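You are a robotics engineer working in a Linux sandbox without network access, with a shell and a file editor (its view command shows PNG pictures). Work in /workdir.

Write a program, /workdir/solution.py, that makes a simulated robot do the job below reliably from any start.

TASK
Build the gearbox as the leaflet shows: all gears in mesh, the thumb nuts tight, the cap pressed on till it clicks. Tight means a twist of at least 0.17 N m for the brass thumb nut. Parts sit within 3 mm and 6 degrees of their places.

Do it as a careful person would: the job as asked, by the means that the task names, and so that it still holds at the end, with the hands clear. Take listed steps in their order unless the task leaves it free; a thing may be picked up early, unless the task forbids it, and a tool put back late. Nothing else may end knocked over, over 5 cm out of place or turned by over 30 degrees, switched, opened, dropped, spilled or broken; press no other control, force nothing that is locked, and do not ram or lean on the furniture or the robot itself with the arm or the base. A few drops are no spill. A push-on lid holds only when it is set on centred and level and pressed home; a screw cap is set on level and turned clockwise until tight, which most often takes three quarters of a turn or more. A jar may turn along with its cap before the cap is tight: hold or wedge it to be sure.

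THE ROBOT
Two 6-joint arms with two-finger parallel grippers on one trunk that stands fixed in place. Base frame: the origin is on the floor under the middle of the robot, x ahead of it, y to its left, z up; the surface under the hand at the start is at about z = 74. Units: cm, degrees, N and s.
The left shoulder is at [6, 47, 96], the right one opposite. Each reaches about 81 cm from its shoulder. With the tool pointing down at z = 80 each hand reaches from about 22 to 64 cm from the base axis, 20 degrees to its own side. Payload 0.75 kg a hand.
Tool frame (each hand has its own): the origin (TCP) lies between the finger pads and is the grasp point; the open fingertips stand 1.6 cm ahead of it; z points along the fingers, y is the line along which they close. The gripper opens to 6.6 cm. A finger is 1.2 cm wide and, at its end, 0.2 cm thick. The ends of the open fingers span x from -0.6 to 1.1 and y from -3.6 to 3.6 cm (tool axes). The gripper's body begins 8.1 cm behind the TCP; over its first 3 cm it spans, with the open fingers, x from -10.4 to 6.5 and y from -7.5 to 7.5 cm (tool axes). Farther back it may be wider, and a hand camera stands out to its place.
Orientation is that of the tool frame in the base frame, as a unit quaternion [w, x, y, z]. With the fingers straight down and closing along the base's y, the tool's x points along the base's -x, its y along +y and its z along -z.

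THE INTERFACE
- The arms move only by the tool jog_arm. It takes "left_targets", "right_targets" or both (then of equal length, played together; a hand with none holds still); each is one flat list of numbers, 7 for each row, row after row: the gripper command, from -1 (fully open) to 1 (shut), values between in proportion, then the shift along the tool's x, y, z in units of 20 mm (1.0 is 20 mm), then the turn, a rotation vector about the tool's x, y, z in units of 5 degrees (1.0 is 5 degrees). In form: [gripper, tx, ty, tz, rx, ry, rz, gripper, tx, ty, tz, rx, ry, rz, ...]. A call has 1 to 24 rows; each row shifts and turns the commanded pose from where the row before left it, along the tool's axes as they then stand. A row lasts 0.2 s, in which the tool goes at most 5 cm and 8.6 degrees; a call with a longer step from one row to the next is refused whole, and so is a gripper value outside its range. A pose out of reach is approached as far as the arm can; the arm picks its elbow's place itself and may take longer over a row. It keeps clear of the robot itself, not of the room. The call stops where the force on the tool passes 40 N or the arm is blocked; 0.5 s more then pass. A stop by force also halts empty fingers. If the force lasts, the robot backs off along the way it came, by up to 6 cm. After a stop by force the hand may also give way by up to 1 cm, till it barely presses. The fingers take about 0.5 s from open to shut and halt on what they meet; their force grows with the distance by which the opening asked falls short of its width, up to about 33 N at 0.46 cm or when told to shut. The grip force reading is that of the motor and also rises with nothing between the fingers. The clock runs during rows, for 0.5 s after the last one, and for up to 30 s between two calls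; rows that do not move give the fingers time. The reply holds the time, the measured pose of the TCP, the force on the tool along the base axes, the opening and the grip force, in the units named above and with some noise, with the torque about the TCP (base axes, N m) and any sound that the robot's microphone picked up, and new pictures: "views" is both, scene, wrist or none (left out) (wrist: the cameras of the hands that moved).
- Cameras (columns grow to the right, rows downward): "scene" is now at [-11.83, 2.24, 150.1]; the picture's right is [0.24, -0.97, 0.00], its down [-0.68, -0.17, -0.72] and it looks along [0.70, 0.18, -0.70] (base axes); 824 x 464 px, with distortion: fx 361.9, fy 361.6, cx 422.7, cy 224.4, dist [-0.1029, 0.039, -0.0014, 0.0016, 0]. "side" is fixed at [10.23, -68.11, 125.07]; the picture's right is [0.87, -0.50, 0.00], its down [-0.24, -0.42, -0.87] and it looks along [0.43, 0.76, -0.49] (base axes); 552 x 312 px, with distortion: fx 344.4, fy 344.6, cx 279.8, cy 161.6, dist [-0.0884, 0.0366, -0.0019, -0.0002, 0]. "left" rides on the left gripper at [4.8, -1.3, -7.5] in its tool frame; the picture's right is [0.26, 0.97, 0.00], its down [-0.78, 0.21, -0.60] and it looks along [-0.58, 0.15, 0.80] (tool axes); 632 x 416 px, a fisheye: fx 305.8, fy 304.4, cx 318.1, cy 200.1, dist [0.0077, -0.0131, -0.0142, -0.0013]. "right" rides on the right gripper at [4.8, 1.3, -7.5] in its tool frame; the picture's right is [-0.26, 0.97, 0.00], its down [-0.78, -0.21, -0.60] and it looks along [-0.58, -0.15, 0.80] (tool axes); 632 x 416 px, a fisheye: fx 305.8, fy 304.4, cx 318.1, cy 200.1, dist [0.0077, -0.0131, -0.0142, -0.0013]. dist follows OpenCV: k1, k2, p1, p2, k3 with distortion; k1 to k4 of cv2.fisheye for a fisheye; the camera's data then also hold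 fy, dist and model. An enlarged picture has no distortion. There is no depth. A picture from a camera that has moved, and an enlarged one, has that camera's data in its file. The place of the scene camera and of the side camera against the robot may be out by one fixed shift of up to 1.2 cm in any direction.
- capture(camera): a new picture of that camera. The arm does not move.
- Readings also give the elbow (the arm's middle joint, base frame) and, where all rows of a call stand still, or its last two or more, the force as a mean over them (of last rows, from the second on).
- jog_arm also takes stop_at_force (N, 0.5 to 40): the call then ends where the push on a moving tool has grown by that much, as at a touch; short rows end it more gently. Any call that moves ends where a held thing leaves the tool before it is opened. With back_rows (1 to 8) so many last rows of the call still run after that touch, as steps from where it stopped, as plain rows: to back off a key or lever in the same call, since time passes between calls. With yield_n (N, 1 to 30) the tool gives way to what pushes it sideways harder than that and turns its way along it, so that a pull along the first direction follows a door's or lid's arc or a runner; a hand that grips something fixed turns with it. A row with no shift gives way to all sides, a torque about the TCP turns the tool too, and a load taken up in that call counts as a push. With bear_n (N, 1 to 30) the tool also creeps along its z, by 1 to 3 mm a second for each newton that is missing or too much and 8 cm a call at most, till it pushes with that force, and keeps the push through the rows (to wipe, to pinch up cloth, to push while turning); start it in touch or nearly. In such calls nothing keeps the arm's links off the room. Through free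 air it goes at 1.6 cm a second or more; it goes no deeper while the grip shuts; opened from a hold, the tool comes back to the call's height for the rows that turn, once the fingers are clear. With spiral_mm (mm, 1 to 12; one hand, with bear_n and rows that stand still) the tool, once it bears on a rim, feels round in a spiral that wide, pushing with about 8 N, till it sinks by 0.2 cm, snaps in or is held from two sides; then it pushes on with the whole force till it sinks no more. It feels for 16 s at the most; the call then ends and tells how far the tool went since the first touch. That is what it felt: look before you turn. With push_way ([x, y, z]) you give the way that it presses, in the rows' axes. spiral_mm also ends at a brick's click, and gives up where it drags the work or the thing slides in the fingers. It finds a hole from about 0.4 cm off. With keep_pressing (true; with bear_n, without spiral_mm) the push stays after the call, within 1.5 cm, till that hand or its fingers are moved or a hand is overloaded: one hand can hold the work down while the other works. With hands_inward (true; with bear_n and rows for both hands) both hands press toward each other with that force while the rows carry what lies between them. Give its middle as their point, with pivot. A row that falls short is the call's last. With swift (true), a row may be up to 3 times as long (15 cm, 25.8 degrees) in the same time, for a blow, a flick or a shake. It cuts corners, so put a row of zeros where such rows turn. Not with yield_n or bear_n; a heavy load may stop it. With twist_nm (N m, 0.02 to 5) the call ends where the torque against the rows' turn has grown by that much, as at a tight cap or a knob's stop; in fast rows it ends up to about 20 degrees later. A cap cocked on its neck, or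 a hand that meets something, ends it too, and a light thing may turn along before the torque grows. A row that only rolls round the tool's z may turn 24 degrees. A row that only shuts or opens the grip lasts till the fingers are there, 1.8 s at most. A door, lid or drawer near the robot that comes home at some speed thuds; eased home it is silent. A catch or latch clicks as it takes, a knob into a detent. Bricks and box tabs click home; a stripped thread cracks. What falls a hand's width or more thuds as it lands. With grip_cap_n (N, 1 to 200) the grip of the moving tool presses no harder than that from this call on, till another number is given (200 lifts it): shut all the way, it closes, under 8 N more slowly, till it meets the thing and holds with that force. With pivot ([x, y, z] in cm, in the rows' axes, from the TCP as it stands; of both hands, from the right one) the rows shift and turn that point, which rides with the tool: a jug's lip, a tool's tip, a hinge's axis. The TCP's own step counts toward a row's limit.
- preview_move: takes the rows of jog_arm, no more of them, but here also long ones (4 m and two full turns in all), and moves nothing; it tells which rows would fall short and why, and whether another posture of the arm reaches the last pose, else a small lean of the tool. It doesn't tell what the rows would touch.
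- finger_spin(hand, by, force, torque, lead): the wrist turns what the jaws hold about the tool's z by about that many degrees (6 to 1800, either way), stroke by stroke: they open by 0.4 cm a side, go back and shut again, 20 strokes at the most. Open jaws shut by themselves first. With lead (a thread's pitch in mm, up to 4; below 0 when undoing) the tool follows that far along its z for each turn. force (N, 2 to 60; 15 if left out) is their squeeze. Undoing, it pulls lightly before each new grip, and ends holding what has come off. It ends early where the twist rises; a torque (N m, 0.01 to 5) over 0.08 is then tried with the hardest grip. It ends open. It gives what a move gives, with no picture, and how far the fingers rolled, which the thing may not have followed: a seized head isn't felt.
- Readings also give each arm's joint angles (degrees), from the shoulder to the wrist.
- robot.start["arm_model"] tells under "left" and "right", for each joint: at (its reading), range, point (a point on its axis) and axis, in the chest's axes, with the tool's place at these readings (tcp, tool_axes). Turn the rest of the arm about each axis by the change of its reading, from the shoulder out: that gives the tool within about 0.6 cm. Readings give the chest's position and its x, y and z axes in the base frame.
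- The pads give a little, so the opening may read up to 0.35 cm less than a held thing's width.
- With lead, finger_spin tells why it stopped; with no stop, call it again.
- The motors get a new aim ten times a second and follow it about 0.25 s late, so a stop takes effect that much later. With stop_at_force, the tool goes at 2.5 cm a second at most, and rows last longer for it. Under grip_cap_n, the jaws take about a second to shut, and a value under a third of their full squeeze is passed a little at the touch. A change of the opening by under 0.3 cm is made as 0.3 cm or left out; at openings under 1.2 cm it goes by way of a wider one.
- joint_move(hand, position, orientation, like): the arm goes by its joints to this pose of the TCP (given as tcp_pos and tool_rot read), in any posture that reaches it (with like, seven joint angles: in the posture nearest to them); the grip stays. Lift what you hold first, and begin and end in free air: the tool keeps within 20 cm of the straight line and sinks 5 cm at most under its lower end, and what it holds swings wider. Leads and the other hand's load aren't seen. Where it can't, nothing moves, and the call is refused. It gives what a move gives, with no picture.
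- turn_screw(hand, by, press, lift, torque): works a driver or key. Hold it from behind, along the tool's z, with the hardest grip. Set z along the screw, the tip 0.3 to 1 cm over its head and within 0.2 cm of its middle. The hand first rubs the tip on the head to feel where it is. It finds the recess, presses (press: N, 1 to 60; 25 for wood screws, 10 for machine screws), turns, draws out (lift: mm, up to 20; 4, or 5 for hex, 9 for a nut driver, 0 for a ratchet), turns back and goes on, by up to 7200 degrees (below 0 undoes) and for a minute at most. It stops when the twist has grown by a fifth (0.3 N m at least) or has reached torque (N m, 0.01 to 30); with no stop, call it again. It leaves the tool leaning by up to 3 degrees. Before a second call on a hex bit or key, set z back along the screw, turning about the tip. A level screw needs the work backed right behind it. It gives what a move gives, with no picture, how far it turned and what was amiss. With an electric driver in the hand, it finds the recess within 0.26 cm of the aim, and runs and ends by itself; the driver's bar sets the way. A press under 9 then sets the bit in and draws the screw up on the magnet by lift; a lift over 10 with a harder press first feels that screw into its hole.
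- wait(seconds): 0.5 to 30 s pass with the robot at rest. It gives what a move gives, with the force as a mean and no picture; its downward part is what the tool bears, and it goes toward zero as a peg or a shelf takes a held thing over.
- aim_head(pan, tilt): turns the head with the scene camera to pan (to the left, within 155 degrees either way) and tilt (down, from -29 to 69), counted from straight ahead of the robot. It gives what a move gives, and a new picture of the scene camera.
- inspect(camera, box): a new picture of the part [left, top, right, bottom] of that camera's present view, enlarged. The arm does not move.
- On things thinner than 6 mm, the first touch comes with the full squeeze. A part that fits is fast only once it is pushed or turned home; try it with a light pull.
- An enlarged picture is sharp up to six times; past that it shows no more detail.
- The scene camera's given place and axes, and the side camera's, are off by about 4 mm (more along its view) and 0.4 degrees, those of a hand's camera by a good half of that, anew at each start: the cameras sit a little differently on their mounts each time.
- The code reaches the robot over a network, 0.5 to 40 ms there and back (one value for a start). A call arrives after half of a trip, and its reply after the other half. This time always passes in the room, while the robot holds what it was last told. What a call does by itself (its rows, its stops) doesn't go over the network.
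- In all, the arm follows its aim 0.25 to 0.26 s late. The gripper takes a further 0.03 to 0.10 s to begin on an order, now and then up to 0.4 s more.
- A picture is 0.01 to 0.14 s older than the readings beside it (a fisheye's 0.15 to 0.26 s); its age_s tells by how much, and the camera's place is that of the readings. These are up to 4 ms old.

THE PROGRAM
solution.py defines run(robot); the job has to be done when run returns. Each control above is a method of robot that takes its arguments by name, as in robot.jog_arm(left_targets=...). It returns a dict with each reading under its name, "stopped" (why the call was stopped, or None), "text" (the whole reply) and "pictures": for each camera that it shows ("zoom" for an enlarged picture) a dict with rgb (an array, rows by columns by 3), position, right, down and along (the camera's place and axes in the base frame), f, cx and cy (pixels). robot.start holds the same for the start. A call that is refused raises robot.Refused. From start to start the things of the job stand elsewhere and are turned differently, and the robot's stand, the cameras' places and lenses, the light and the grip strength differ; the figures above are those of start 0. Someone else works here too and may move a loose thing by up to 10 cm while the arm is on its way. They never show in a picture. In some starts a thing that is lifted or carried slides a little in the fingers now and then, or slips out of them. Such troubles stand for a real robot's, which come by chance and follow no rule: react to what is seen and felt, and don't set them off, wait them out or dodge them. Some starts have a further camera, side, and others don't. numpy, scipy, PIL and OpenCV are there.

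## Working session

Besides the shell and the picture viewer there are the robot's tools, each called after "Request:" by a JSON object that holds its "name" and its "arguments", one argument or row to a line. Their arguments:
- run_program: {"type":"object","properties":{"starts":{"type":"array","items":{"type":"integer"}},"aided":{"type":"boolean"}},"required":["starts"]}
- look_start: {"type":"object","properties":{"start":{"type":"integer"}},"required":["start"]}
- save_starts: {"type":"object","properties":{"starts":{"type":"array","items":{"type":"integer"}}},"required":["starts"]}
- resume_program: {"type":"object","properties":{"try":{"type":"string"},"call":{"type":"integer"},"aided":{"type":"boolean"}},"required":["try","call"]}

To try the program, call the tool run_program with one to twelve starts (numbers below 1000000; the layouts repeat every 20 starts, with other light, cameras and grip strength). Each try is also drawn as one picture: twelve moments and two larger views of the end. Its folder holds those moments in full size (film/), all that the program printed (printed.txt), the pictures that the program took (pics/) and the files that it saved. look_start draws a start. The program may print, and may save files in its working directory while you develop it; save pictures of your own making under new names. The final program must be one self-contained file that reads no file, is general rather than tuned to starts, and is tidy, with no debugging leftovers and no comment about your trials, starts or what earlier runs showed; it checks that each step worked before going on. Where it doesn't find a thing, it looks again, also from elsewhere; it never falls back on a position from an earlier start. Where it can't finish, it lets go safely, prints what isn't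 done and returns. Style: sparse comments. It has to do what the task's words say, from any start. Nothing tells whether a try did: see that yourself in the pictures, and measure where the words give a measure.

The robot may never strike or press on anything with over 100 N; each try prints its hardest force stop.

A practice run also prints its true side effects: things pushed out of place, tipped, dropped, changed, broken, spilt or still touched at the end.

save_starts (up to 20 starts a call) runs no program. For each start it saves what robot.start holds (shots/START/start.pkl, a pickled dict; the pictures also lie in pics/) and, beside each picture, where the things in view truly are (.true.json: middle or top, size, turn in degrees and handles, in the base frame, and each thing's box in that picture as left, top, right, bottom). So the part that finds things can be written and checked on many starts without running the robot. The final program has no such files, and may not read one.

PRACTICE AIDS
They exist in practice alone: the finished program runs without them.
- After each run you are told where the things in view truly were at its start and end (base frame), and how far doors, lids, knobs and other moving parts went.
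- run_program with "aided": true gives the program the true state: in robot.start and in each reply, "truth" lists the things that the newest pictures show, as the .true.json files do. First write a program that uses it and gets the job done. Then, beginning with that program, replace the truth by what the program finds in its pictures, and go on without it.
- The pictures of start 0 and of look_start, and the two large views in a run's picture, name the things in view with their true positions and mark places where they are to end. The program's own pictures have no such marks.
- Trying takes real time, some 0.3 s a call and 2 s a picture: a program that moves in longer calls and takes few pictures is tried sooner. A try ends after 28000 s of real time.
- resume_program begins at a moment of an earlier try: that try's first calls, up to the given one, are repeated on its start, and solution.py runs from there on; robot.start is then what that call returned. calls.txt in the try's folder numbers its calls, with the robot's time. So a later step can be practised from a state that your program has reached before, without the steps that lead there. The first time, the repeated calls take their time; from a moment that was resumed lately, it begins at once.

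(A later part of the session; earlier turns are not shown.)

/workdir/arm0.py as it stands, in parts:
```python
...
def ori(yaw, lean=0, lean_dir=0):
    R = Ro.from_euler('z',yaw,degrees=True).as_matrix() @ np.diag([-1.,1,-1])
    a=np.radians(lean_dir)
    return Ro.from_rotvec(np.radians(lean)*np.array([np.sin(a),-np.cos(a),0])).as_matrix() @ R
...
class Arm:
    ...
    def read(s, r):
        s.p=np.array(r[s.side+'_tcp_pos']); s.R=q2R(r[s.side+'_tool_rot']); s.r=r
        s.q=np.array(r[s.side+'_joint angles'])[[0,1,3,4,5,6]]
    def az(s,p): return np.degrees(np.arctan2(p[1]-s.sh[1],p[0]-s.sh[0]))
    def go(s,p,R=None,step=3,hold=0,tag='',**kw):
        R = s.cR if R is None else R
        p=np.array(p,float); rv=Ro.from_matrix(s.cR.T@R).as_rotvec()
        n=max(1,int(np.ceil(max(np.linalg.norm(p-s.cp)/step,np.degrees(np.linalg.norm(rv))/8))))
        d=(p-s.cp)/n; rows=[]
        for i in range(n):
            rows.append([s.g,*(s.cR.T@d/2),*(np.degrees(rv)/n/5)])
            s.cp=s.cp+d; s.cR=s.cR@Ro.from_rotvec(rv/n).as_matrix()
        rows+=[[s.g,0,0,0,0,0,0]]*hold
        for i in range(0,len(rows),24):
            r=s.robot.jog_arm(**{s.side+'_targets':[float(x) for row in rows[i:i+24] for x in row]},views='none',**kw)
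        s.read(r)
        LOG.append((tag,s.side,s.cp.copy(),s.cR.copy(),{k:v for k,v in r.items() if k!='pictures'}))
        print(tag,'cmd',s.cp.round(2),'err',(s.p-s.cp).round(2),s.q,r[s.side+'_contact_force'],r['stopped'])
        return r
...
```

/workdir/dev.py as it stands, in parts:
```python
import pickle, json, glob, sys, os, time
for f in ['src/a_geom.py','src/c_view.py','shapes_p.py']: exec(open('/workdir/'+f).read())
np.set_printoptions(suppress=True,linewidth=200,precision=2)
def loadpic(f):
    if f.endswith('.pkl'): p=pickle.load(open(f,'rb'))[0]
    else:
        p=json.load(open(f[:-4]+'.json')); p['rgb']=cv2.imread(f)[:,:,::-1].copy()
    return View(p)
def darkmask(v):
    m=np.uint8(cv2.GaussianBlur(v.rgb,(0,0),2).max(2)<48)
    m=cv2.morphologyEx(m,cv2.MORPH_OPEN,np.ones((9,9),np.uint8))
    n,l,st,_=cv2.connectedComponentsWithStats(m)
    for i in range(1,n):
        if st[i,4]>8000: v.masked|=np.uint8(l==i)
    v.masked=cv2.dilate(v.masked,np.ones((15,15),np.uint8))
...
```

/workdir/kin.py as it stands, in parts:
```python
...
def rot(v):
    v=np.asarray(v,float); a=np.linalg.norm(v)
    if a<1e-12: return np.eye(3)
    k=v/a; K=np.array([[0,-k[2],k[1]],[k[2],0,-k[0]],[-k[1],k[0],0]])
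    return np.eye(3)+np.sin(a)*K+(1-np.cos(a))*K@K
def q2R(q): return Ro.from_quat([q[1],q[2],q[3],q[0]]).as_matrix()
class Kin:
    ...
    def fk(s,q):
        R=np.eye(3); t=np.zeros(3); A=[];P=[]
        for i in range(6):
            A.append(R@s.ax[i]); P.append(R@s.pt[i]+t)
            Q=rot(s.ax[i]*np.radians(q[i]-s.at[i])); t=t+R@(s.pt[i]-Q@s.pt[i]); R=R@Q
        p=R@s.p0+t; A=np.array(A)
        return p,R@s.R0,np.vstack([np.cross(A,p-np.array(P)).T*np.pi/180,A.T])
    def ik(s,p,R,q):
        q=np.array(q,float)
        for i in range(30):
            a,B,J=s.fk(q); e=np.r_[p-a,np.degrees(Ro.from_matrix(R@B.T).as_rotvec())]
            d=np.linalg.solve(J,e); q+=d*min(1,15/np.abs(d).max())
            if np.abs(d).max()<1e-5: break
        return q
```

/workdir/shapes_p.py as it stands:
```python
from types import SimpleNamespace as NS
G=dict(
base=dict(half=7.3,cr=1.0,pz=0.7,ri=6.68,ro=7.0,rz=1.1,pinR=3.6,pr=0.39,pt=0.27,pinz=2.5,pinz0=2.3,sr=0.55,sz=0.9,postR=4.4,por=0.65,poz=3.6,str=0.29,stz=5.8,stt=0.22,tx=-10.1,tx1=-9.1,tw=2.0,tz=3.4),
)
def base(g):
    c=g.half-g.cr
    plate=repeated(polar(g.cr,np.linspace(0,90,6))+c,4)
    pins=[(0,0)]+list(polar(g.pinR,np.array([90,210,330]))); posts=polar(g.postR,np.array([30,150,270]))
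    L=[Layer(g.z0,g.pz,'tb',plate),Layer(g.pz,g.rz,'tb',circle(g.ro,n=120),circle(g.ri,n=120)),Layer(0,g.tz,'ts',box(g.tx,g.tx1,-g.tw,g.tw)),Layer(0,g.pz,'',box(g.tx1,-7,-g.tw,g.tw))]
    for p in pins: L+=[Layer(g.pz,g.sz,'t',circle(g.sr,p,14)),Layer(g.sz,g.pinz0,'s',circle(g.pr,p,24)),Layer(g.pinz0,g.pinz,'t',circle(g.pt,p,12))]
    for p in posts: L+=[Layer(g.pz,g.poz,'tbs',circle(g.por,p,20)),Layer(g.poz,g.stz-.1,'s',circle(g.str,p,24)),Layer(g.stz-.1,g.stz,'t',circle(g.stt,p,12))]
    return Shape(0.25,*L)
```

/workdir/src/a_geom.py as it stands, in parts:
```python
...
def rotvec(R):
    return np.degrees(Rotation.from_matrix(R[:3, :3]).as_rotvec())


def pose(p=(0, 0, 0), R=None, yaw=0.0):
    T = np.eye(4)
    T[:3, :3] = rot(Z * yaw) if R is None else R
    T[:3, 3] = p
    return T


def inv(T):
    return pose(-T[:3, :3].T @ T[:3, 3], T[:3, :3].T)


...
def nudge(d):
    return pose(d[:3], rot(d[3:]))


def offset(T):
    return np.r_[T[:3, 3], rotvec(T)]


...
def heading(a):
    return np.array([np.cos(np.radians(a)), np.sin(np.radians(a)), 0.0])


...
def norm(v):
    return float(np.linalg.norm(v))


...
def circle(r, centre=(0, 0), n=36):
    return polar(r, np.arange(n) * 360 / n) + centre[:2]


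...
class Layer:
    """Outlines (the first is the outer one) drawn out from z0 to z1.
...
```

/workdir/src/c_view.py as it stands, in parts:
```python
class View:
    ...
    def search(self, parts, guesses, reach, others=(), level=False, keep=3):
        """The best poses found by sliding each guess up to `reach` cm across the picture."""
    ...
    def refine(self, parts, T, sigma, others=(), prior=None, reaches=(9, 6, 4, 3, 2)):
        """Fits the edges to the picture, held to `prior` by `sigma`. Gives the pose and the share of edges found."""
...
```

Request:
{"name": "run_program", "arguments": {
  "starts": [0,3],
  "aided": true
}}

```text
start 0: the program ran to its end; ended at 97 s after 85 calls; force stops 0; side effects: none; picture: runs/005_start0/film.png
truly, at the start (base frame, cm): gearbox base middle [52.5, 2.8, 76.9], turned -104.0 degrees; skate bearing middle [29.9, -6.8, 75.5], turned -71.0 degrees; skate bearing middle [31.7, -11.9, 75.5], turned -71.0 degrees; skate bearing middle [33.5, -17.0, 75.5], turned -71.0 degrees; skate bearing middle [35.3, -22.1, 75.5], turned -71.0 degrees; ring gear middle [53.2, 27.1, 74.6], turned 171.0 degrees; planet gear middle [30.5, 26.7, 75.1], turned -82.0 degrees; planet gear middle [37.0, 27.5, 75.1], turned -81.0 degrees; planet gear middle [32.6, 5.6, 75.1], turned -35.0 degrees; sun gear middle [40.6, 20.7, 77.6], turned -95.0 degrees; three-armed cover middle [50.9, -17.4, 75.1], turned 94.0 degrees; hand crank middle [31.3, 18.1, 75.7], turned 144.0 degrees; brass thumb nut middle [39.9, 11.8, 74.8], turned -129.0 degrees; brass thumb nut middle [32.6, -27.4, 74.8], turned -22.0 degrees; brass thumb nut middle [41.7, -15.5, 74.8], turned 31.0 degrees; shaft cap middle [47.5, -26.7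, 74.7], turned -155.0 degrees
truly, at the end (base frame, cm): gearbox base middle [52.5, 2.8, 76.9], turned -104.0 degrees; skate bearing middle [29.9, -6.8, 75.5], turned -71.0 degrees; skate bearing middle [31.7, -11.9, 75.5], turned -71.0 degrees; skate bearing middle [33.5, -17.0, 75.5], turned -71.0 degrees; skate bearing middle [35.3, -22.1, 75.5], turned -71.0 degrees; ring gear middle [53.2, 27.1, 74.6], turned 171.0 degrees; planet gear middle [30.5, 26.7, 75.1], turned -82.0 degrees; planet gear middle [37.0, 27.5, 75.1], turned -81.0 degrees; planet gear middle [32.6, 5.6, 75.1], turned -35.0 degrees; sun gear middle [40.6, 20.7, 77.6], turned -95.0 degrees; three-armed cover middle [50.9, -17.4, 75.1], turned 94.0 degrees; hand crank middle [31.3, 18.1, 75.7], turned 144.0 degrees; brass thumb nut middle [39.9, 11.8, 74.8], turned -129.0 degrees; brass thumb nut middle [32.6, -27.4, 74.8], turned -22.0 degrees; brass thumb nut middle [41.7, -15.5, 74.8], turned 31.0 degrees; shaft cap middle [47.5, -26.7, 74.7], turned -155.0 degrees
right10 [148, 56, 442, 76] 548.9 375.3 594.3 (632, 632, 3) 1.4 ['stopped', 'text', '1.79 times; it has an f, cx and cy of its own', 'truth', 'pictures']
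 cmd [45.   -6.56 86.  ] err [-0.24  0.11 -1.56] [46.2 42.7 66.4  0.2 62.2 17.3] [12.2, 13.2, -4.3] None
right11 [238, 183, 509, 203] 638.9 171.1 332.9 (632, 632, 3) 0.7 ['stopped', 'text', '2.09 times; it has an f, cx and cy of its own', 'truth', 'pictures']
 cmd [45.   -6.56 90.  ] err [-0.45 -0.18 -2.05] [46.2 40.2 64.1  0.2 67.9 17.5] [-2.5, -2.3, -7.4] None
 cmd [45.   -6.56 86.  ] err [-0.05  0.29  0.88] [46.2 40.1 66.5  0.2 62.6 17.5] [2.6, 4.0, 5.0] None
right12 [235, 154, 495, 174] 672.9 188.6 403.0 (632, 632, 3) 1.1 ['stopped', 'text', '2.20 times; it has an f, cx and cy of its own', 'truth', 'pictures']
 cmd [48.   -9.56 86.  ] err [-0.17  0.29  0.72] [41.7 40.3 66.5  1.1 62.6 13.1] [-2.0, -1.6, 3.1] None
 cmd [45.   -6.56 86.  ] err [0.04 0.11 0.69] [46.  40.2 66.7  0.4 62.6 17.5] [0.8, -0.7, 2.7] None
right13 [238, 155, 498, 175] 670.7 180.8 400.6 (632, 632, 3) 0.7 ['stopped', 'text', '2.19 times; it has an f, cx and cy of its own', 'truth', 'pictures']
 cmd [42.   -3.56 86.  ] err [ 0.1  -0.1   0.46] [50.4 40.9 65.9 -0.5 63.  22.3] [-11.4, -14.0, -0.5] None
 cmd [45.   -6.56 86.  ] err [0.03 0.22 0.27] [46.1 41.1 65.9  0.1 62.9 17.8] [3.2, 4.5, 3.6] None
right14 [237, 160, 501, 180] 659.2 179.8 387.5 (632, 632, 3) 0.7 ['stopped', 'text', '2.16 times; it has an f, cx and cy of its own', 'truth', 'pictures']
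 cmd [48.   -3.56 86.  ] err [-0.22  0.06  0.53] [46.1 51.  46.7  0.1 72.1 17.8] [-17.2, -17.3, -1.2] None
 cmd [45.   -6.56 86.  ] err [-0.21 -0.13 -1.55] [46.  42.8 66.3  0.2 62.8 17.6] [14.8, 14.6, -2.8] None
right15 [243, 185, 512, 205] 640.7 160.4 328.3 (632, 632, 3) 0.7 ['stopped', 'text', '2.10 times; it has an f, cx and cy of its own', 'truth', 'pictures']
 cmd [ 54.   -14.56  92.  ] err [-0.21  0.06 -0.61] [ 34.1  42.6  53.    0.2  75.  -62.4] [-12.3, -7.7, -4.8] None
right16 [259, 193, 478, 213] 818.6 160.0 307.1 (632, 632, 3) 0.7 ['stopped', 'text', '2.68 times; it has an f, cx and cy of its own', 'truth', 'pictures']
 cmd [40.   -6.56 88.  ] err [-0.03 -0.15 -1.19] [49.9 40.9 64.5 -0.2 75.7 16.3] [11.9, 13.3, -1.9] None
right17 [235, 240, 477, 260] 732.9 206.8 186.7 (632, 632, 3) 0.9 ['stopped', 'text', '2.40 times; it has an f, cx and cy of its own', 'truth', 'pictures']
 cmd [ 40.    -6.56 100.  ] err [ 0.02 -0.09 -1.53] [49.9 38.9 45.6 -0.2 97.1 16.4] [-3.7, -6.1, -6.0] None

start 3: the program ran to its end; ended at 95 s after 85 calls; force stops 0; side effects: none; picture: runs/005_start3/film.png
truly, at the start (base frame, cm): gearbox base middle [51.7, 2.3, 76.9], turned -88.0 degrees; skate bearing middle [30.5, -7.6, 75.5], turned -80.0 degrees; skate bearing middle [31.5, -12.9, 75.5], turned -80.0 degrees; skate bearing middle [32.4, -18.3, 75.5], turned -80.0 degrees; skate bearing middle [33.4, -23.6, 75.5], turned -80.0 degrees; ring gear middle [52.8, 19.9, 74.6], turned -89.0 degrees; planet gear middle [40.8, 28.3, 75.1], turned 59.0 degrees; planet gear middle [57.7, 32.7, 75.1], turned -105.0 degrees; planet gear middle [33.3, 13.9, 75.1], turned 77.0 degrees; sun gear middle [34.9, 3.2, 77.6], turned 131.0 degrees; three-armed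 cover middle [53.5, -17.2, 75.1], turned -81.0 degrees; hand crank middle [40.0, 12.6, 75.7], turned -95.0 degrees; brass thumb nut middle [41.1, -13.8, 74.8], turned 34.0 degrees; brass thumb nut middle [40.2, -20.8, 74.8], turned 165.0 degrees; brass thumb nut middle [36.6, -28.5, 74.8], turned -178.0 degrees; shaft cap middle [40.6, -5.5, 74.7], turned -166.0 degrees
truly, at the end (base frame, cm): gearbox base middle [51.7, 2.3, 76.9], turned -88.0 degrees; skate bearing middle [30.5, -7.6, 75.5], turned -80.0 degrees; skate bearing middle [31.5, -12.9, 75.5], turned -80.0 degrees; skate bearing middle [32.4, -18.3, 75.5], turned -80.0 degrees; skate bearing middle [33.4, -23.6, 75.5], turned -80.0 degrees; ring gear middle [52.8, 19.9, 74.6], turned -89.0 degrees; planet gear middle [40.8, 28.3, 75.1], turned 59.0 degrees; planet gear middle [57.7, 32.7, 75.1], turned -105.0 degrees; planet gear middle [33.3, 13.9, 75.1], turned 77.0 degrees; sun gear middle [34.9, 3.2, 77.6], turned 131.0 degrees; three-armed cover middle [53.5, -17.2, 75.1], turned -81.0 degrees; hand crank middle [40.0, 12.6, 75.7], turned -95.0 degrees; brass thumb nut middle [41.1, -13.8, 74.8], turned 34.0 degrees; brass thumb nut middle [40.2, -20.8, 74.8], turned 165.0 degrees; brass thumb nut middle [36.6, -28.5, 74.8], turned -178.0 degrees; shaft cap middle [40.6, -5.5, 74.7], turned -166.0 degrees
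.4 -50.5] [14.1, 14.6, -1.5] None
right10 [154, 58, 452, 78] 544.5 354.5 585.5 (632, 632, 3) 1.5 ['stopped', 'text', '1.78 times; it has an f, cx and cy of its own', 'truth', 'pictures']
 cmd [45.  -7.1 86. ] err [-0.16 -0.05 -1.65] [45.7 42.  67.8  0.2 61.8 15.6] [12.4, 12.1, -3.6] None
right11 [240, 182, 512, 202] 633.5 165.4 335.5 (632, 632, 3) 0.7 ['stopped', 'text', '2.07 times; it has an f, cx and cy of its own', 'truth', 'pictures']
 cmd [45.  -7.1 90. ] err [-0.31 -0.19 -2.2 ] [45.7 39.8 65.   0.2 67.5 15.6] [0.2, 0.6, -5.9] None
 cmd [45.  -7.1 86. ] err [0.05 0.18 0.61] [45.7 39.8 67.7  0.1 62.2 15.7] [2.1, 2.0, 4.0] None
right12 [236, 153, 499, 173] 662.0 183.2 404.2 (632, 632, 3) 1.0 ['stopped', 'text', '2.16 times; it has an f, cx and cy of its own', 'truth', 'pictures']
 cmd [ 48.  -10.1  86. ] err [-0.03  0.12  0.44] [41.1 40.  67.6  0.8 62.3 11. ] [-12.5, -10.1, -0.3] None
 cmd [45.  -7.1 86. ] err [ 0.04 -0.06  0.11] [45.5 40.1 68.   0.2 62.1 15.7] [5.7, 4.9, 2.7] None
right13 [240, 160, 504, 180] 656.1 172.2 387.7 (632, 632, 3) 0.7 ['stopped', 'text', '2.15 times; it has an f, cx and cy of its own', 'truth', 'pictures']
 cmd [42.  -4.1 86. ] err [-0.05 -0.25  0.1 ] [50.1 40.1 68.1 -0.8 62.1 20.6] [-4.8, -6.3, 0.9] None
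 cmd [45.  -7.1 86. ] err [-0.07  0.11  0.14] [45.8 40.1 68.  -0.1 62.1 16. ] [-9.9, -9.9, -1.2] None
right14 [238, 160, 502, 180] 658.3 177.2 387.6 (632, 632, 3) 0.6 ['stopped', 'text', '2.15 times; it has an f, cx and cy of its own', 'truth', 'pictures']
 cmd [48.  -4.1 86. ] err [-0.1   0.04  0.46] [45.7 50.  48.8 -0.1 71.1 15.9] [-14.4, -13.7, -0.7] None
 cmd [45.  -7.1 86. ] err [-0.25 -0.22 -1.73] [45.7 42.  67.9 -0.1 62.2 15.9] [12.1, 14.1, -2.8] None
right15 [243, 185, 514, 205] 634.0 158.8 328.1 (632, 632, 3) 0.7 ['stopped', 'text', '2.07 times; it has an f, cx and cy of its own', 'truth', 'pictures']
 cmd [ 54.  -15.1  92. ] err [-0.21  0.08 -0.49] [ 33.6  41.8  54.3   0.5  74.6 -64.5] [-12.3, -6.3, -3.4] None
right16 [259, 192, 478, 212] 819.1 160.1 310.4 (632, 632, 3) 0.7 ['stopped', 'text', '2.68 times; it has an f, cx and cy of its own', 'truth', 'pictures']
 cmd [40.  -7.1 88. ] err [ 0.15  0.06 -1.06] [49.5 40.6 64.9 -0.1 75.6 15.3] [7.5, 8.9, -2.2] None
right17 [232, 234, 477, 254] 725.8 211.9 203.6 (632, 632, 3) 0.9 ['stopped', 'text', '2.37 times; it has an f, cx and cy of its own', 'truth', 'pictures']
 cmd [ 40.   -7.1 100. ] err [-0.01 -0.06 -1.8 ] [49.6 38.  47.8 -0.1 96.3 15.3] [0.4, 1.0, -6.2] None
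```

```bash
cd /workdir; ls runs; tail -n1 runs/*/calls.txt | tail -5
```

```text
002_start0
003_start0
004_start0
005_start0
005_start3
==> runs/005_start0/calls.txt <==
85 97.2 s jog_arm

==> runs/005_start3/calls.txt <==
85 95.5 s jog_arm
```

```bash
cd /workdir; python3 - <<'EOF'
s=open('shapes_p.py').read()
s=s.replace("base=dict(half=7.3,cr=1.0,pz=0.7,ri=6.68,ro=7.0,rz=1.1,pinR=3.6,pr=0.39,pt=0.27,pinz=2.5,pinz0=2.3,sr=0.55,sz=0.9,postR=4.4,por=0.65,poz=3.6,str=0.29,stz=5.8,stt=0.22,tx=-10.1,tx1=-9.1,tw=2.0,tz=3.4)",
"base=dict(half=7.285,cr=1.18,pz=1.2,ri=6.65,rit=6.78,ro=7.155,rz=1.61,pinR=3.6,pr=0.38,pt=0.265,pinz=2.75,pinz0=2.5,sr=0.535,sz=1.33,postR=4.2,por=0.645,poz=3.68,str=0.3,stz=5.82,stt=0.2,tx=-10.03,tx1=-9.18,tw=1.96,tz=3.41,z0=0.2)")
s=s.replace("Layer(g.z0,g.pz,'tb',plate),Layer(g.pz,g.rz,'tb',circle(g.ro,n=120),circle(g.ri,n=120))","Layer(g.z0,g.pz,'t',plate),Layer(g.pz,g.pz+.2,'b',circle(g.ro,n=120),circle(g.ri,n=120)),Layer(g.pz+.2,g.rz,'t',circle(g.ro,n=120),circle(g.rit,n=120))")
open('shapes_p.py','w').write(s)
EOF
cat > t3.py <<'EOF'
from dev import *
from kin import Kin
from scipy.optimize import least_squares
S=base(NS(**G['base'])); I=np.eye(4); out={}
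for run in ('005_start0','005_start3'):
  truth,am=pickle.load(open(f'runs/{run}/truth.pkl','rb')); b=truth[0]
  T0=pose(np.r_[b['centre'][:2],74]+1.4*heading(b['yaw']),yaw=b['yaw'])
  for side in ('left','right'):
    E=None; ims=[]
    for k in [0,1,2,17,3,4,5,6,7,8,9,10,11,12,13,14,15,16]:
        f=f'runs/{run}/{side}{k:02d}.pkl'; v=loadpic(f); darkmask(v); _,_,p,R,q,cp,cR=pickle.load(open(f,'rb'))
        t=time.time()
        ax=v.T[:3,3]-T0[:3,3]; ax/=norm(ax); a=np.cross(ax,v.T[:3,0]); a/=norm(a); c=np.cross(ax,a)
        def about(w,T,pt): return pose(pt)@pose(R=rot(w))@pose(-pt)@T
        if E is None: gs=[about(ax*r+a*s+c*u,T0,p) for r in np.arange(-12,13,3) for s in (-5,0,5) for u in (-5,0,5)]
        else: gs=[about(E+ax*r,T0,p) for r in (-4,-2,0,2,4)]
        gs=[pose((v.T[:3,3]-g[:3,3])*d)@g for g in gs for d in (-.04,0,.04)]
        cands=v.search([(S,I)],gs,1.5,keep=8)
        fits=[]
        for T in cands:
            T,s=v.refine([(S,I)],T,[1,1,1,5,5,5],reaches=(14,12,9,9,6,4,3,2)); fits.append((s,T))
        s,T=max(fits,key=lambda x:x[0])
        if s>.5: E=rotvec(T@inv(T0))
        C=T0@inv(T)@v.T
        tool=C@inv(v.T)@pose(p,R)
        print(run,side,k,'%.2f'%s,'dp',tool[:3,3]-p,'dr',rotvec(tool[:3,:3]@R.T),q,'%.1fs'%(time.time()-t))
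        out[run,side,k]=(s,C,v.T,q,p,R,T,cp,cR)
pickle.dump(out,open('v/cal.pkl','wb'))
EOF
python3 t3.py | cut -c5-
```

```text
start0 left 0 0.76 dp [ 0.16 -0.39 -0.23] dr [ 2.09 -3.39 -7.92] [47.8 38.9 57.5  0.1 83.8 17.4] 4.0s
start0 left 1 0.70 dp [ 0.2  -0.37 -0.26] dr [ 2.29 -3.6  -7.91] [47.7 39.4 56.7  0.2 84.  76.9] 0.7s
start0 left 2 0.73 dp [ 0.1  -0.43 -0.25] dr [ 2.25 -3.2  -7.97] [ 47.7  39.4  56.6   0.1  83.9 -42.8] 0.7s
start0 left 17 0.69 dp [ 0.19 -0.42 -0.27] dr [ 1.94 -3.07 -8.79] [47.5 36.5 72.9  0.  72.1 14. ] 0.8s
start0 left 3 0.73 dp [ 0.14 -0.37 -0.27] dr [ 2.46 -2.81 -8.49] [ 40.1  38.9  64.4   0.3  78.3 -23.3] 1.0s
start0 left 4 0.72 dp [ 0.2  -0.24 -0.19] dr [ 3.07 -2.42 -8.31] [ 29.2  27.8  73.9   0.3  79.6 -50.3] 0.7s
start0 left 5 0.72 dp [ 0.35 -0.19 -0.19] dr [ 2.53 -2.78 -8.57] [ 38.4  12.8  92.    0.2  76.5 -16.6] 0.7s
start0 left 6 0.72 dp [ 0.32 -0.41 -0.2 ] dr [ 1.64 -3.62 -8.16] [55.3 20.1 79.3 -0.2 80.6 33.6] 0.7s
start0 left 7 0.74 dp [ 0.12 -0.52 -0.17] dr [ 1.69 -4.88 -7.69] [62.3 36.  57.8  0.  76.5 73.5] 0.8s
start0 left 8 0.73 dp [-0.02 -0.63 -0.12] dr [ 3.01 -5.47 -7.56] [53.8 42.2 54.   0.1 64.2 75. ] 0.7s
start0 left 9 0.73 dp [-0.16 -0.83 -0.13] dr [ 3.74 -5.01 -8.4 ] [46.1 41.1 68.6  0.1 47.  20.4] 0.7s
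start0 left 10 0.68 dp [-0.24 -0.85 -0.16] dr [ 3.8  -4.83 -8.51] [ 46.1  41.1  68.6   0.1  47.2 -49.5] 0.7s
start0 left 11 0.68 dp [ 0.06 -0.58 -0.22] dr [ 2.87 -3.8  -8.92] [44.1 38.8 73.3 -0.1 59.4 15.6] 0.7s
start0 left 12 0.68 dp [ 0.05 -0.62 -0.17] dr [ 2.96 -3.92 -8.79] [44.1 36.5 73.1 -0.1 60.1 15.7] 0.8s
start0 left 13 0.67 dp [ 0.07 -0.59 -0.19] dr [ 2.93 -3.88 -8.88] [43.8 36.8 74.1  0.2 59.2 15.5] 0.8s
start0 left 14 0.68 dp [ 0.06 -0.58 -0.17] dr [ 2.93 -3.88 -8.88] [44.  36.8 74.2 -0.1 59.2 15.7] 0.8s
start0 left 15 0.67 dp [ 0.07 -0.59 -0.22] dr [ 2.8  -3.78 -8.94] [44.  38.6 73.7 -0.1 59.4 15.7] 0.7s
start0 left 16 0.73 dp [ 0.09 -0.47 -0.21] dr [ 3.97 -3.06 -8.17] [ 31.7  38.6  60.2   0.2  72.1 -64.8] 0.8s
start0 right 0 0.76 dp [ 0.25  0.55 -0.5 ] dr [-1.22 -2.12  2.92] [49.6 45.5 45.3  0.1 89.  19.3] 4.2s
start0 right 1 0.61 dp [ 0.39  0.27 -0.45] dr [-1.23 -1.94  3.01] [49.7 46.  44.8  0.  89.  78.8] 0.8s
start0 right 2 0.76 dp [-0.15  0.64 -0.46] dr [-1.12 -2.16  3.04] [ 49.7  46.   44.8   0.1  89.3 -40.6] 0.7s
start0 right 17 0.76 dp [ 0.22  0.55 -0.48] dr [-1.18 -2.04  3.51] [49.9 40.9 64.5 -0.2 75.7 16.3] 0.8s
start0 right 3 0.76 dp [ 0.02  0.57 -0.43] dr [-1.22 -1.98  3.34] [ 42.5  43.8  56.    0.1  82.  -20.9] 0.9s
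start0 right 4 0.71 dp [-0.02  0.53 -0.34] dr [-1.42 -1.84  3.29] [ 32.1  30.7  68.8   0.2  81.6 -47.3] 0.8s
start0 right 5 0.75 dp [ 0.15  0.62 -0.34] dr [-1.3  -1.98  3.45] [ 41.3  16.3  87.    0.4  77.9 -13.6] 0.8s
start0 right 6 0.78 dp [ 0.27  0.62 -0.46] dr [-1.05 -2.18  3.22] [57.3 24.4 72.4  0.  82.6 35.4] 0.8s
start0 right 7 0.74 dp [ 0.32  0.5  -0.54] dr [-1.06 -2.61  3.21] [63.8 43.5 44.1 -0.2 82.4 74.9] 0.8s
start0 right 8 0.71 dp [ 0.18  0.28 -0.37] dr [-1.7  -2.66  2.91] [55.8 50.1 39.1 -0.1 70.8 76.8] 0.8s
start0 right 9 0.76 dp [ 0.12  0.66 -0.21] dr [-1.81 -2.81  3.28] [48.2 45.9 59.8 -0.2 51.4 22.6] 0.8s
start0 right 10 0.74 dp [-0.32  0.65 -0.33] dr [-1.7  -2.86  3.26] [ 48.   45.8  60.1   0.1  51.1 -47.7] 0.8s
start0 right 11 0.67 dp [ 0.18  0.58 -0.33] dr [-1.52 -2.31  3.5 ] [46.2 42.7 66.4  0.2 62.2 17.3] 0.7s
start0 right 12 0.67 dp [ 0.2   0.58 -0.3 ] dr [-1.59 -2.37  3.39] [46.2 40.1 66.5  0.2 62.6 17.5] 0.8s
start0 right 13 0.68 dp [ 0.2   0.59 -0.31] dr [-1.58 -2.32  3.39] [46.  40.2 66.7  0.4 62.6 17.5] 0.8s
start0 right 14 0.66 dp [ 0.22  0.58 -0.3 ] dr [-1.56 -2.34  3.4 ] [46.1 41.1 65.9  0.1 62.9 17.8] 0.8s
start0 right 15 0.67 dp [ 0.23  0.58 -0.35] dr [-1.53 -2.29  3.48] [46.  42.8 66.3  0.2 62.8 17.6] 0.7s
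start0 right 16 0.71 dp [-0.18  0.56 -0.37] dr [-1.65 -2.12  3.15] [ 34.1  42.6  53.    0.2  75.  -62.4] 0.8s
start3 left 0 0.70 dp [-0.09  0.11  0.28] dr [-1.69  1.64 -0.54] [48.2 40.  55.7  0.  84.2 16.6] 4.0s
start3 left 1 0.62 dp [-0.16  0.09  0.31] dr [-1.48  1.69 -0.53] [48.1 40.1 55.4  0.2 84.3 76. ] 0.7s
start3 left 2 0.71 dp [0.01 0.04 0.35] dr [-1.68  1.87 -0.59] [ 48.1  40.4  54.9   0.2  84.7 -43.5] 0.7s
start3 left 17 0.67 dp [-0.06  0.11  0.32] dr [-1.67  1.61 -0.12] [48.1 38.  70.   0.  73.3 13.7] 0.8s
start3 left 3 0.70 dp [-0.05  0.07  0.31] dr [-1.87  1.48 -0.28] [ 40.5  40.2  62.6   0.1  79.1 -24.5] 0.8s
start3 left 4 0.70 dp [ 0.08 -0.05  0.25] dr [-2.33  0.94 -0.53] [ 30.   28.6  72.5   0.4  80.3 -50.4] 0.8s
start3 left 5 0.69 dp [-0.08 -0.05  0.27] dr [-1.89  1.41 -0.25] [ 39.   13.7  91.    0.1  76.7 -16.5] 0.8s
start3 left 6 0.68 dp [-0.15  0.11  0.32] dr [-1.51  1.85 -0.48] [55.5 20.7 78.4  0.  80.6 33.4] 0.8s
start3 left 7 0.70 dp [-0.09  0.16  0.34] dr [-1.04  1.64 -0.73] [62.5 37.4 55.1 -0.2 78.  73.9] 0.8s
start3 left 8 0.69 dp [-0.04  0.22  0.24] dr [-0.99  1.24 -0.5 ] [54.4 43.6 51.6 -0.1 65.2 76.5] 0.7s
start3 left 9 0.68 dp [0.13 0.3  0.23] dr [-1.11  0.97  0.2 ] [46.3 42.4 66.7  0.3 48.  18.1] 0.8s
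start3 left 10 0.69 dp [0.19 0.25 0.29] dr [-1.28  1.13  0.07] [ 46.4  42.   67.2   0.   47.8 -51.7] 0.7s
start3 left 11 0.64 dp [-0.    0.19  0.29] dr [-1.45  1.23  0.04] [44.4 39.7 72.2 -0.1 59.7 14. ] 0.7s
start3 left 12 0.65 dp [-0.01  0.19  0.29] dr [-1.44  1.22 -0.05] [44.4 37.3 71.9 -0.1 60.3 14.3] 0.7s
start3 left 13 0.65 dp [0.   0.21 0.27] dr [-1.44  1.19 -0.04] [44.4 37.5 72.4  0.  60.1 14.3] 0.8s
start3 left 14 0.66 dp [0.01 0.17 0.29] dr [-1.44  1.19 -0.02] [44.5 37.5 72.5  0.  60.  14.6] 0.8s
start3 left 15 0.64 dp [0.01 0.19 0.28] dr [-1.46  1.23  0.05] [44.5 39.7 72.1  0.  60.2 14.6] 0.7s
start3 left 16 0.69 dp [0.02 0.13 0.25] dr [-1.94  1.06 -0.51] [ 32.2  39.3  58.4   0.1  73.  -65.8] 0.8s
start3 right 0 0.75 dp [-0.1  -0.08  0.35] dr [ 0.66  0.24 -0.42] [49.2 44.1 47.7  0.2 87.8 18. ] 4.1s
start3 right 1 0.58 dp [-0.29  0.02  0.34] dr [ 0.97  0.23 -0.43] [49.3 44.3 47.6  0.  87.9 77.3] 0.8s
start3 right 2 0.62 dp [0.19 0.05 0.38] dr [ 0.38  0.23 -0.28] [ 49.3  44.4  47.8   0.   87.6 -42. ] 0.7s
start3 right 17 0.69 dp [-0.04 -0.09  0.32] dr [ 0.6   0.19 -0.5 ] [49.5 40.6 64.9 -0.1 75.6 15.3] 0.8s
start3 right 3 0.73 dp [ 0.13 -0.04  0.33] dr [ 0.57  0.04 -0.48] [ 41.8  43.   57.8   0.3  81.2 -23.2] 0.8s
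start3 right 4 0.70 dp [0.16 0.   0.3 ] dr [ 0.41 -0.11 -0.51] [ 31.8  30.8  69.2   0.4  81.3 -48.6] 0.8s
start3 right 5 0.74 dp [ 0.06 -0.07  0.33] dr [ 0.54  0.05 -0.49] [ 40.6  15.8  88.2   0.4  77.3 -15. ] 0.8s
start3 right 6 0.75 dp [-0.17 -0.1   0.3 ] dr [ 0.74  0.29 -0.4 ] [56.5 23.8 73.4  0.1 82.3 34.3] 0.8s
start3 right 7 0.72 dp [-0.32 -0.12  0.34] dr [ 0.93  0.54 -0.3 ] [63.3 41.9 46.5 -0.2 81.4 74.5] 0.8s
start3 right 8 0.66 dp [-0.38 -0.11  0.33] dr [ 1.04  0.45 -0.22] [55.3 47.8 43.3  0.  69.1 77.4] 0.8s
start3 right 9 0.69 dp [-0.15 -0.17  0.28] dr [ 0.77  0.4  -0.47] [47.7 45.2 61.5  0.1 50.5 19.6] 0.8s
start3 right 10 0.71 dp [ 0.08 -0.07  0.44] dr [ 0.64  0.17 -0.53] [ 47.5  45.1  61.7   0.2  50.4 -50.5] 0.8s
start3 right 11 0.67 dp [-0.09 -0.12  0.35] dr [ 0.81  0.26 -0.38] [45.7 42.  67.8  0.2 61.8 15.6] 0.7s
start3 right 12 0.64 dp [-0.07 -0.13  0.36] dr [ 0.71  0.32 -0.43] [45.7 39.8 67.7  0.1 62.2 15.7] 0.7s
start3 right 13 0.65 dp [-0.07 -0.14  0.35] dr [ 0.76  0.25 -0.43] [45.5 40.1 68.   0.2 62.1 15.7] 0.7s
start3 right 14 0.64 dp [-0.09 -0.16  0.34] dr [ 0.74  0.3  -0.46] [45.8 40.1 68.  -0.1 62.1 16. ] 0.8s
start3 right 15 0.61 dp [-0.09 -0.12  0.37] dr [ 0.72  0.25 -0.5 ] [45.7 42.  67.9 -0.1 62.2 15.9] 0.7s
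start3 right 16 0.66 dp [0.18 0.02 0.35] dr [ 0.5  -0.13 -0.46] [ 33.6  41.8  54.3   0.5  74.6 -64.5] 0.8s
```

```bash
cd /workdir; cat > t4.py <<'EOF'
from dev import *
from kin import Kin
from scipy.optimize import least_squares
out=pickle.load(open('v/cal.pkl','rb'))
for run in ('005_start0','005_start3'):
  truth,am=pickle.load(open(f'runs/{run}/truth.pkl','rb'))
  for side in ('left','right'):
    K=Kin(am[side],np.array([0,0,96.]))
    D=[v for k,v in out.items() if k[:2]==(run,side)]
    Q=[K.ik(d[4],d[5],d[3]) for d in D]
    for mode in range(4):
      def res(x):
        r=[]
        for (s,C,Cr,q0,p,R,T,cp,cR),q in zip(D,Q):
            a,A,J=K.fk(q); M=inv(pose(a,A))@Cr
            dq=x[:6].copy()
            if mode in(1,3): dq[[1,2,4]]+=x[18:21]*J[2,[1,2,4]]
            b,B,_=K.fk(q+dq)
            W=nudge(x[12:18]); W=pose((50,0,75))@W@pose((-50,0,-75))
            Tt=pose(b,B)
            if mode>=2:
                Tt=pose(a+(b-a)*x[21],B)
            P=W@Tt@nudge(x[6:12])@M
            e=offset(inv(P@inv(M))@C@inv(M)); r.append(e*[10,10,10,3,3,3])
        return np.r_[np.concatenate(r),x*np.r_[[.02]*6,[.3]*3,[.3]*3,[1,1,1,10,10,.5],[.02]*4]]
      s=least_squares(res,np.zeros(22)); e=s.fun[:len(D)*6].reshape(-1,6)/[10,10,10,3,3,3]
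      print(run,side,mode,'rms',e.std(0),'\n     dq',s.x[:6],'mount',s.x[6:12],'W',s.x[12:18],s.x[18:])
EOF
python3 t4.py
```

```text
005_start0 left 0 rms [0.02 0.01 0.02 0.05 0.04 0.05] 
     dq [ 1.57  0.23 -0.27 -4.09 -0.71 -6.12] mount [-0.07 -0.02  0.26  0.14 -0.09  0.03] W [-0.05 -0.02  0.03  0.02 -0.    0.24] [0. 0. 0. 0.]
005_start0 left 1 rms [0.01 0.01 0.02 0.05 0.05 0.05] 
     dq [ 1.57 -0.21  0.19 -4.09 -0.66 -6.11] mount [-0.07 -0.02  0.15  0.14 -0.09  0.03] W [-0.02 -0.05 -0.14  0.01 -0.    0.23] [-0.36  0.76  0.02  0.  ]
005_start0 left 2 rms [0.01 0.01 0.02 0.05 0.04 0.05] 
     dq [ 1.6   0.25 -0.27 -4.11 -0.73 -6.06] mount [-0.07 -0.03  0.27  0.14 -0.09  0.03] W [-0.05 -0.02  0.06  0.01  0.    0.21] [0.   0.   0.   0.96]
005_start0 left 3 rms [0.01 0.01 0.02 0.05 0.05 0.05] 
     dq [ 1.58 -0.18  0.17 -4.1  -0.67 -6.08] mount [-0.07 -0.03  0.17  0.14 -0.09  0.03] W [-0.02 -0.05 -0.11  0.01  0.    0.21] [-0.35  0.73  0.01  0.97]
005_start0 right 0 rms [0.03 0.03 0.04 0.05 0.06 0.11] 
     dq [ 0.72  0.5  -0.4  -1.98 -0.6  -2.62] mount [-0.36  0.1   0.01  0.28 -0.05 -0.01] W [-0.15 -0.04 -0.18 -0.08 -0.1  -0.37] [0. 0. 0. 0.]
005_start0 right 1 rms [0.03 0.03 0.04 0.05 0.06 0.11] 
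     dq [ 0.72  0.45 -0.44 -1.98 -0.6  -2.62] mount [-0.36  0.1   0.01  0.28 -0.05 -0.01] W [-0.15 -0.04 -0.19 -0.08 -0.1  -0.37] [-0.03 -0.1   0.16  0.  ]
005_start0 right 2 rms [0.03 0.03 0.05 0.04 0.06 0.11] 
     dq [ 0.67  0.65 -0.47 -2.02 -0.69 -2.52] mount [-0.35  0.11  0.03  0.28 -0.05 -0.01] W [-0.19  0.04 -0.12 -0.07 -0.1  -0.22] [0.  0.  0.  0.8]
005_start0 right 3 rms [0.03 0.03 0.05 0.04 0.06 0.11] 
     dq [ 0.67  0.71 -0.54 -2.02 -0.7  -2.51] mount [-0.35  0.11  0.04  0.28 -0.05 -0.01] W [-0.19  0.04 -0.1  -0.07 -0.1  -0.22] [ 0.05 -0.12  0.04  0.8 ]
005_start3 left 0 rms [0.02 0.03 0.03 0.08 0.06 0.05] 
     dq [-0.78 -0.02 -0.09  2.33  0.13 -1.57] mount [ 0.04  0.09 -0.12 -0.02 -0.15  0.01] W [-0.04  0.05  0.1  -0.02  0.03 -0.04] [0. 0. 0. 0.]
005_start3 left 1 rms [0.02 0.03 0.02 0.08 0.06 0.05] 
     dq [-0.77  0.02 -0.3   2.33  0.1  -1.57] mount [ 0.03  0.09 -0.11 -0.02 -0.14  0.01] W [-0.04  0.05  0.13 -0.03  0.03 -0.04] [ 0.05 -0.49  0.62  0.  ]
005_start3 left 2 rms [0.02 0.03 0.03 0.08 0.06 0.05] 
     dq [-0.85 -0.03 -0.11  2.34  0.16 -1.61] mount [ 0.03  0.09 -0.13 -0.02 -0.15  0.01] W [-0.09  0.01  0.08 -0.02  0.03 -0.06] [-0.    0.    0.    0.93]
005_start3 left 3 rms [0.02 0.03 0.02 0.08 0.05 0.05] 
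     dq [-0.84  0.02 -0.33  2.34  0.13 -1.61] mount [ 0.03  0.09 -0.12 -0.02 -0.14  0.01] W [-0.08  0.01  0.11 -0.02  0.03 -0.06] [ 0.05 -0.51  0.64  0.93]
005_start3 right 0 rms [0.01 0.02 0.02 0.05 0.05 0.05] 
     dq [ 0.01 -0.18  0.09  0.48 -0.48  0.39] mount [ 0.13 -0.22 -0.37 -0.09  0.28  0.  ] W [-0.04 -0.05 -0.15  0.01  0.01  0.02] [0. 0. 0. 0.]
005_start3 right 1 rms [0.01 0.02 0.02 0.05 0.05 0.05] 
     dq [ 0.01 -0.25  0.15  0.48 -0.48  0.39] mount [ 0.13 -0.22 -0.37 -0.09  0.28  0.  ] W [-0.04 -0.05 -0.16  0.01  0.01  0.02] [-0.05  0.1  -0.14  0.  ]
005_start3 right 2 rms [0.01 0.02 0.02 0.05 0.05 0.05] 
     dq [ 0.06 -0.2   0.09  0.48 -0.47  0.4 ] mount [ 0.13 -0.22 -0.37 -0.09  0.28  0.  ] W [-0.   -0.07 -0.15  0.01  0.01 -0.03] [0.   0.   0.   0.93]
005_start3 right 3 rms [0.01 0.02 0.02 0.05 0.05 0.05] 
     dq [ 0.13 -0.22  0.2   0.48 -0.45  0.41] mount [ 0.13 -0.22 -0.37 -0.09  0.28  0.  ] W [ 0.04 -0.09 -0.16  0.01  0.01 -0.08] [-0.02  0.25 -0.31  0.85]
```

```bash
cd /workdir
python3 - <<'EOF'
s=open('kin.py').read()
s=s.replace("        p=R@s.p0+t;","        s.elbow=P[2]; s.Je=np.array([np.cross(A[i],P[2]-P[i])*np.pi/180*(i<2) for i in range(6)]).T\n        p=R@s.p0+t;")
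s+='''    def fuse(s,r,side):
        q0=np.array(r[side+'_joint angles'])[[0,1,3,4,5,6]]; p,R,J=s.fk(q0)
        A=np.vstack([J[:3]/.01,J[3:]/.05,s.Je/.012,np.eye(6)/.04])
        b=np.r_[(r[side+'_tcp_pos']-p)/.01,np.degrees(Ro.from_matrix(q2R(r[side+'_tool_rot'])@R.T).as_rotvec())/.05,(r[side+'_elbow']-s.elbow)/.012,np.zeros(6)]
        return q0+np.linalg.lstsq(A,b,rcond=None)[0]
'''
open('kin.py','w').write(s)
s=open('arm0.py').read()
s=s.replace("        print(tag,'cmd'","        if tag: print(tag,'cmd'").replace("        s.q=np.array(r[s.side+'_joint angles'])[[0,1,3,4,5,6]]","        s.q=s.K.fuse(r,s.side)")
open('arm0.py','w').write(s)
EOF
cat > body.py <<'EOF'
def run(robot):
    L,R=Arm(robot,'left'),Arm(robot,'right')
    L.go([22,35,105],ori(0))
    f=open('out.txt','w')
    A=R
    A.go([46,-14,86],ori(40)); A.go([46,-14,82],hold=2)
    qc=A.K.ik(A.cp,A.cR,A.q)
    def jg(dq,**kw):
        nonlocal qc
        qc=qc+dq; p,Rr,_=A.K.fk(qc); A.go(p,Rr,**kw)
    for j,band in ((0,.4),(1,2.3),(2,1.0),(3,.5),(4,.5)):
        e=np.eye(6)[j]
        jg(e*(band+.5)); 
        for sg in (1,-1):
            row=[];q0=A.q.copy()
            for i in range(12):
                jg(e*0.06*sg); row.append(A.q[j]-q0[j])
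            print(j,sg,np.array(row),'lag',(qc-A.q),file=f)
            jg(-e*band*sg); print('  rev',A.q-q0,file=f)
    # command after a force stop
    A.go([44,-14,82],hold=2); print('before',A.cp,A.p,file=f)
    r=A.go([44,-14,73],step=.5,stop_at_force=8); print(r['text'],file=f)
    def raw(rows,**kw):
        r=robot.jog_arm(right_targets=[float(x) for row in rows for x in row],views='none',**kw); A.read(r); print(A.p,A.q,r['right_contact_force'],r['stopped'],file=f); return r
    raw([[-1,0,0,0,0,0,0]]*2)
    raw([[-1,0,0,-1,0,0,0]]*3)
    raw([[-1,0,0,1,0,0,0]]*1)
    print(robot.preview_move(right_targets=[-1,0,0,0,0,0,0])['text'],file=f)
    print(robot.preview_move(right_targets=[-1,-15,0,0,0,0,0])['text'],file=f)
    q=Ro.from_matrix(ori(40)).as_quat()
    r=robot.joint_move(hand='right',position=[44,-14,80],orientation=[q[3],q[0],q[1],q[2]]); A.read(r); print(r['text'],file=f)
    raw([[-1,0,0,-1,0,0,0]]*3)
    raw([[-1,0,0,1,0,0,0]]*1)
    f.close()
EOF
cat kin.py > solution.py; grep -v "^from kin" arm0.py >> solution.py; cat body.py >> solution.py
```

```text
(no output)
```

Request:
{"name": "run_program", "arguments": {
  "starts": [3]
}}

```text
start 3: the program ran to its end; ended at 116 s after 148 calls; force stops 0; side effects: none; picture: runs/006_start3/film.png
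truly, at the start (base frame, cm): gearbox base middle [51.7, 2.3, 76.9], turned -88.0 degrees; skate bearing middle [30.5, -7.6, 75.5], turned -80.0 degrees; skate bearing middle [31.5, -12.9, 75.5], turned -80.0 degrees; skate bearing middle [32.4, -18.3, 75.5], turned -80.0 degrees; skate bearing middle [33.4, -23.6, 75.5], turned -80.0 degrees; ring gear middle [52.8, 19.9, 74.6], turned -89.0 degrees; planet gear middle [40.8, 28.3, 75.1], turned 59.0 degrees; planet gear middle [57.7, 32.7, 75.1], turned -105.0 degrees; planet gear middle [33.3, 13.9, 75.1], turned 77.0 degrees; sun gear middle [34.9, 3.2, 77.6], turned 131.0 degrees; three-armed cover middle [53.5, -17.2, 75.1], turned -81.0 degrees; hand crank middle [40.0, 12.6, 75.7], turned -95.0 degrees; brass thumb nut middle [41.1, -13.8, 74.8], turned 34.0 degrees; brass thumb nut middle [40.2, -20.8, 74.8], turned 165.0 degrees; brass thumb nut middle [36.6, -28.5, 74.8], turned -178.0 degrees; shaft cap middle [40.6, -5.5, 74.7], turned -166.0 degrees
truly, at the end (base frame, cm): gearbox base middle [51.7, 2.3, 76.9], turned -88.0 degrees; skate bearing middle [30.5, -7.6, 75.5], turned -80.0 degrees; skate bearing middle [31.5, -12.9, 75.5], turned -80.0 degrees; skate bearing middle [32.4, -18.3, 75.5], turned -80.0 degrees; skate bearing middle [33.4, -23.6, 75.5], turned -80.0 degrees; ring gear middle [52.8, 19.9, 74.6], turned -89.0 degrees; planet gear middle [40.8, 28.3, 75.1], turned 59.0 degrees; planet gear middle [57.7, 32.7, 75.1], turned -105.0 degrees; planet gear middle [33.3, 13.9, 75.1], turned 77.0 degrees; sun gear middle [34.9, 3.2, 77.6], turned 131.0 degrees; three-armed cover middle [53.5, -17.2, 75.1], turned -81.0 degrees; hand crank middle [40.0, 12.6, 75.7], turned -95.0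 degrees; brass thumb nut middle [41.1, -13.8, 74.8], turned 34.0 degrees; brass thumb nut middle [40.2, -20.8, 74.8], turned 165.0 degrees; brass thumb nut middle [36.6, -28.5, 74.8], turned -178.0 degrees; shaft cap middle [40.6, -5.5, 74.7], turned -166.0 degrees
```

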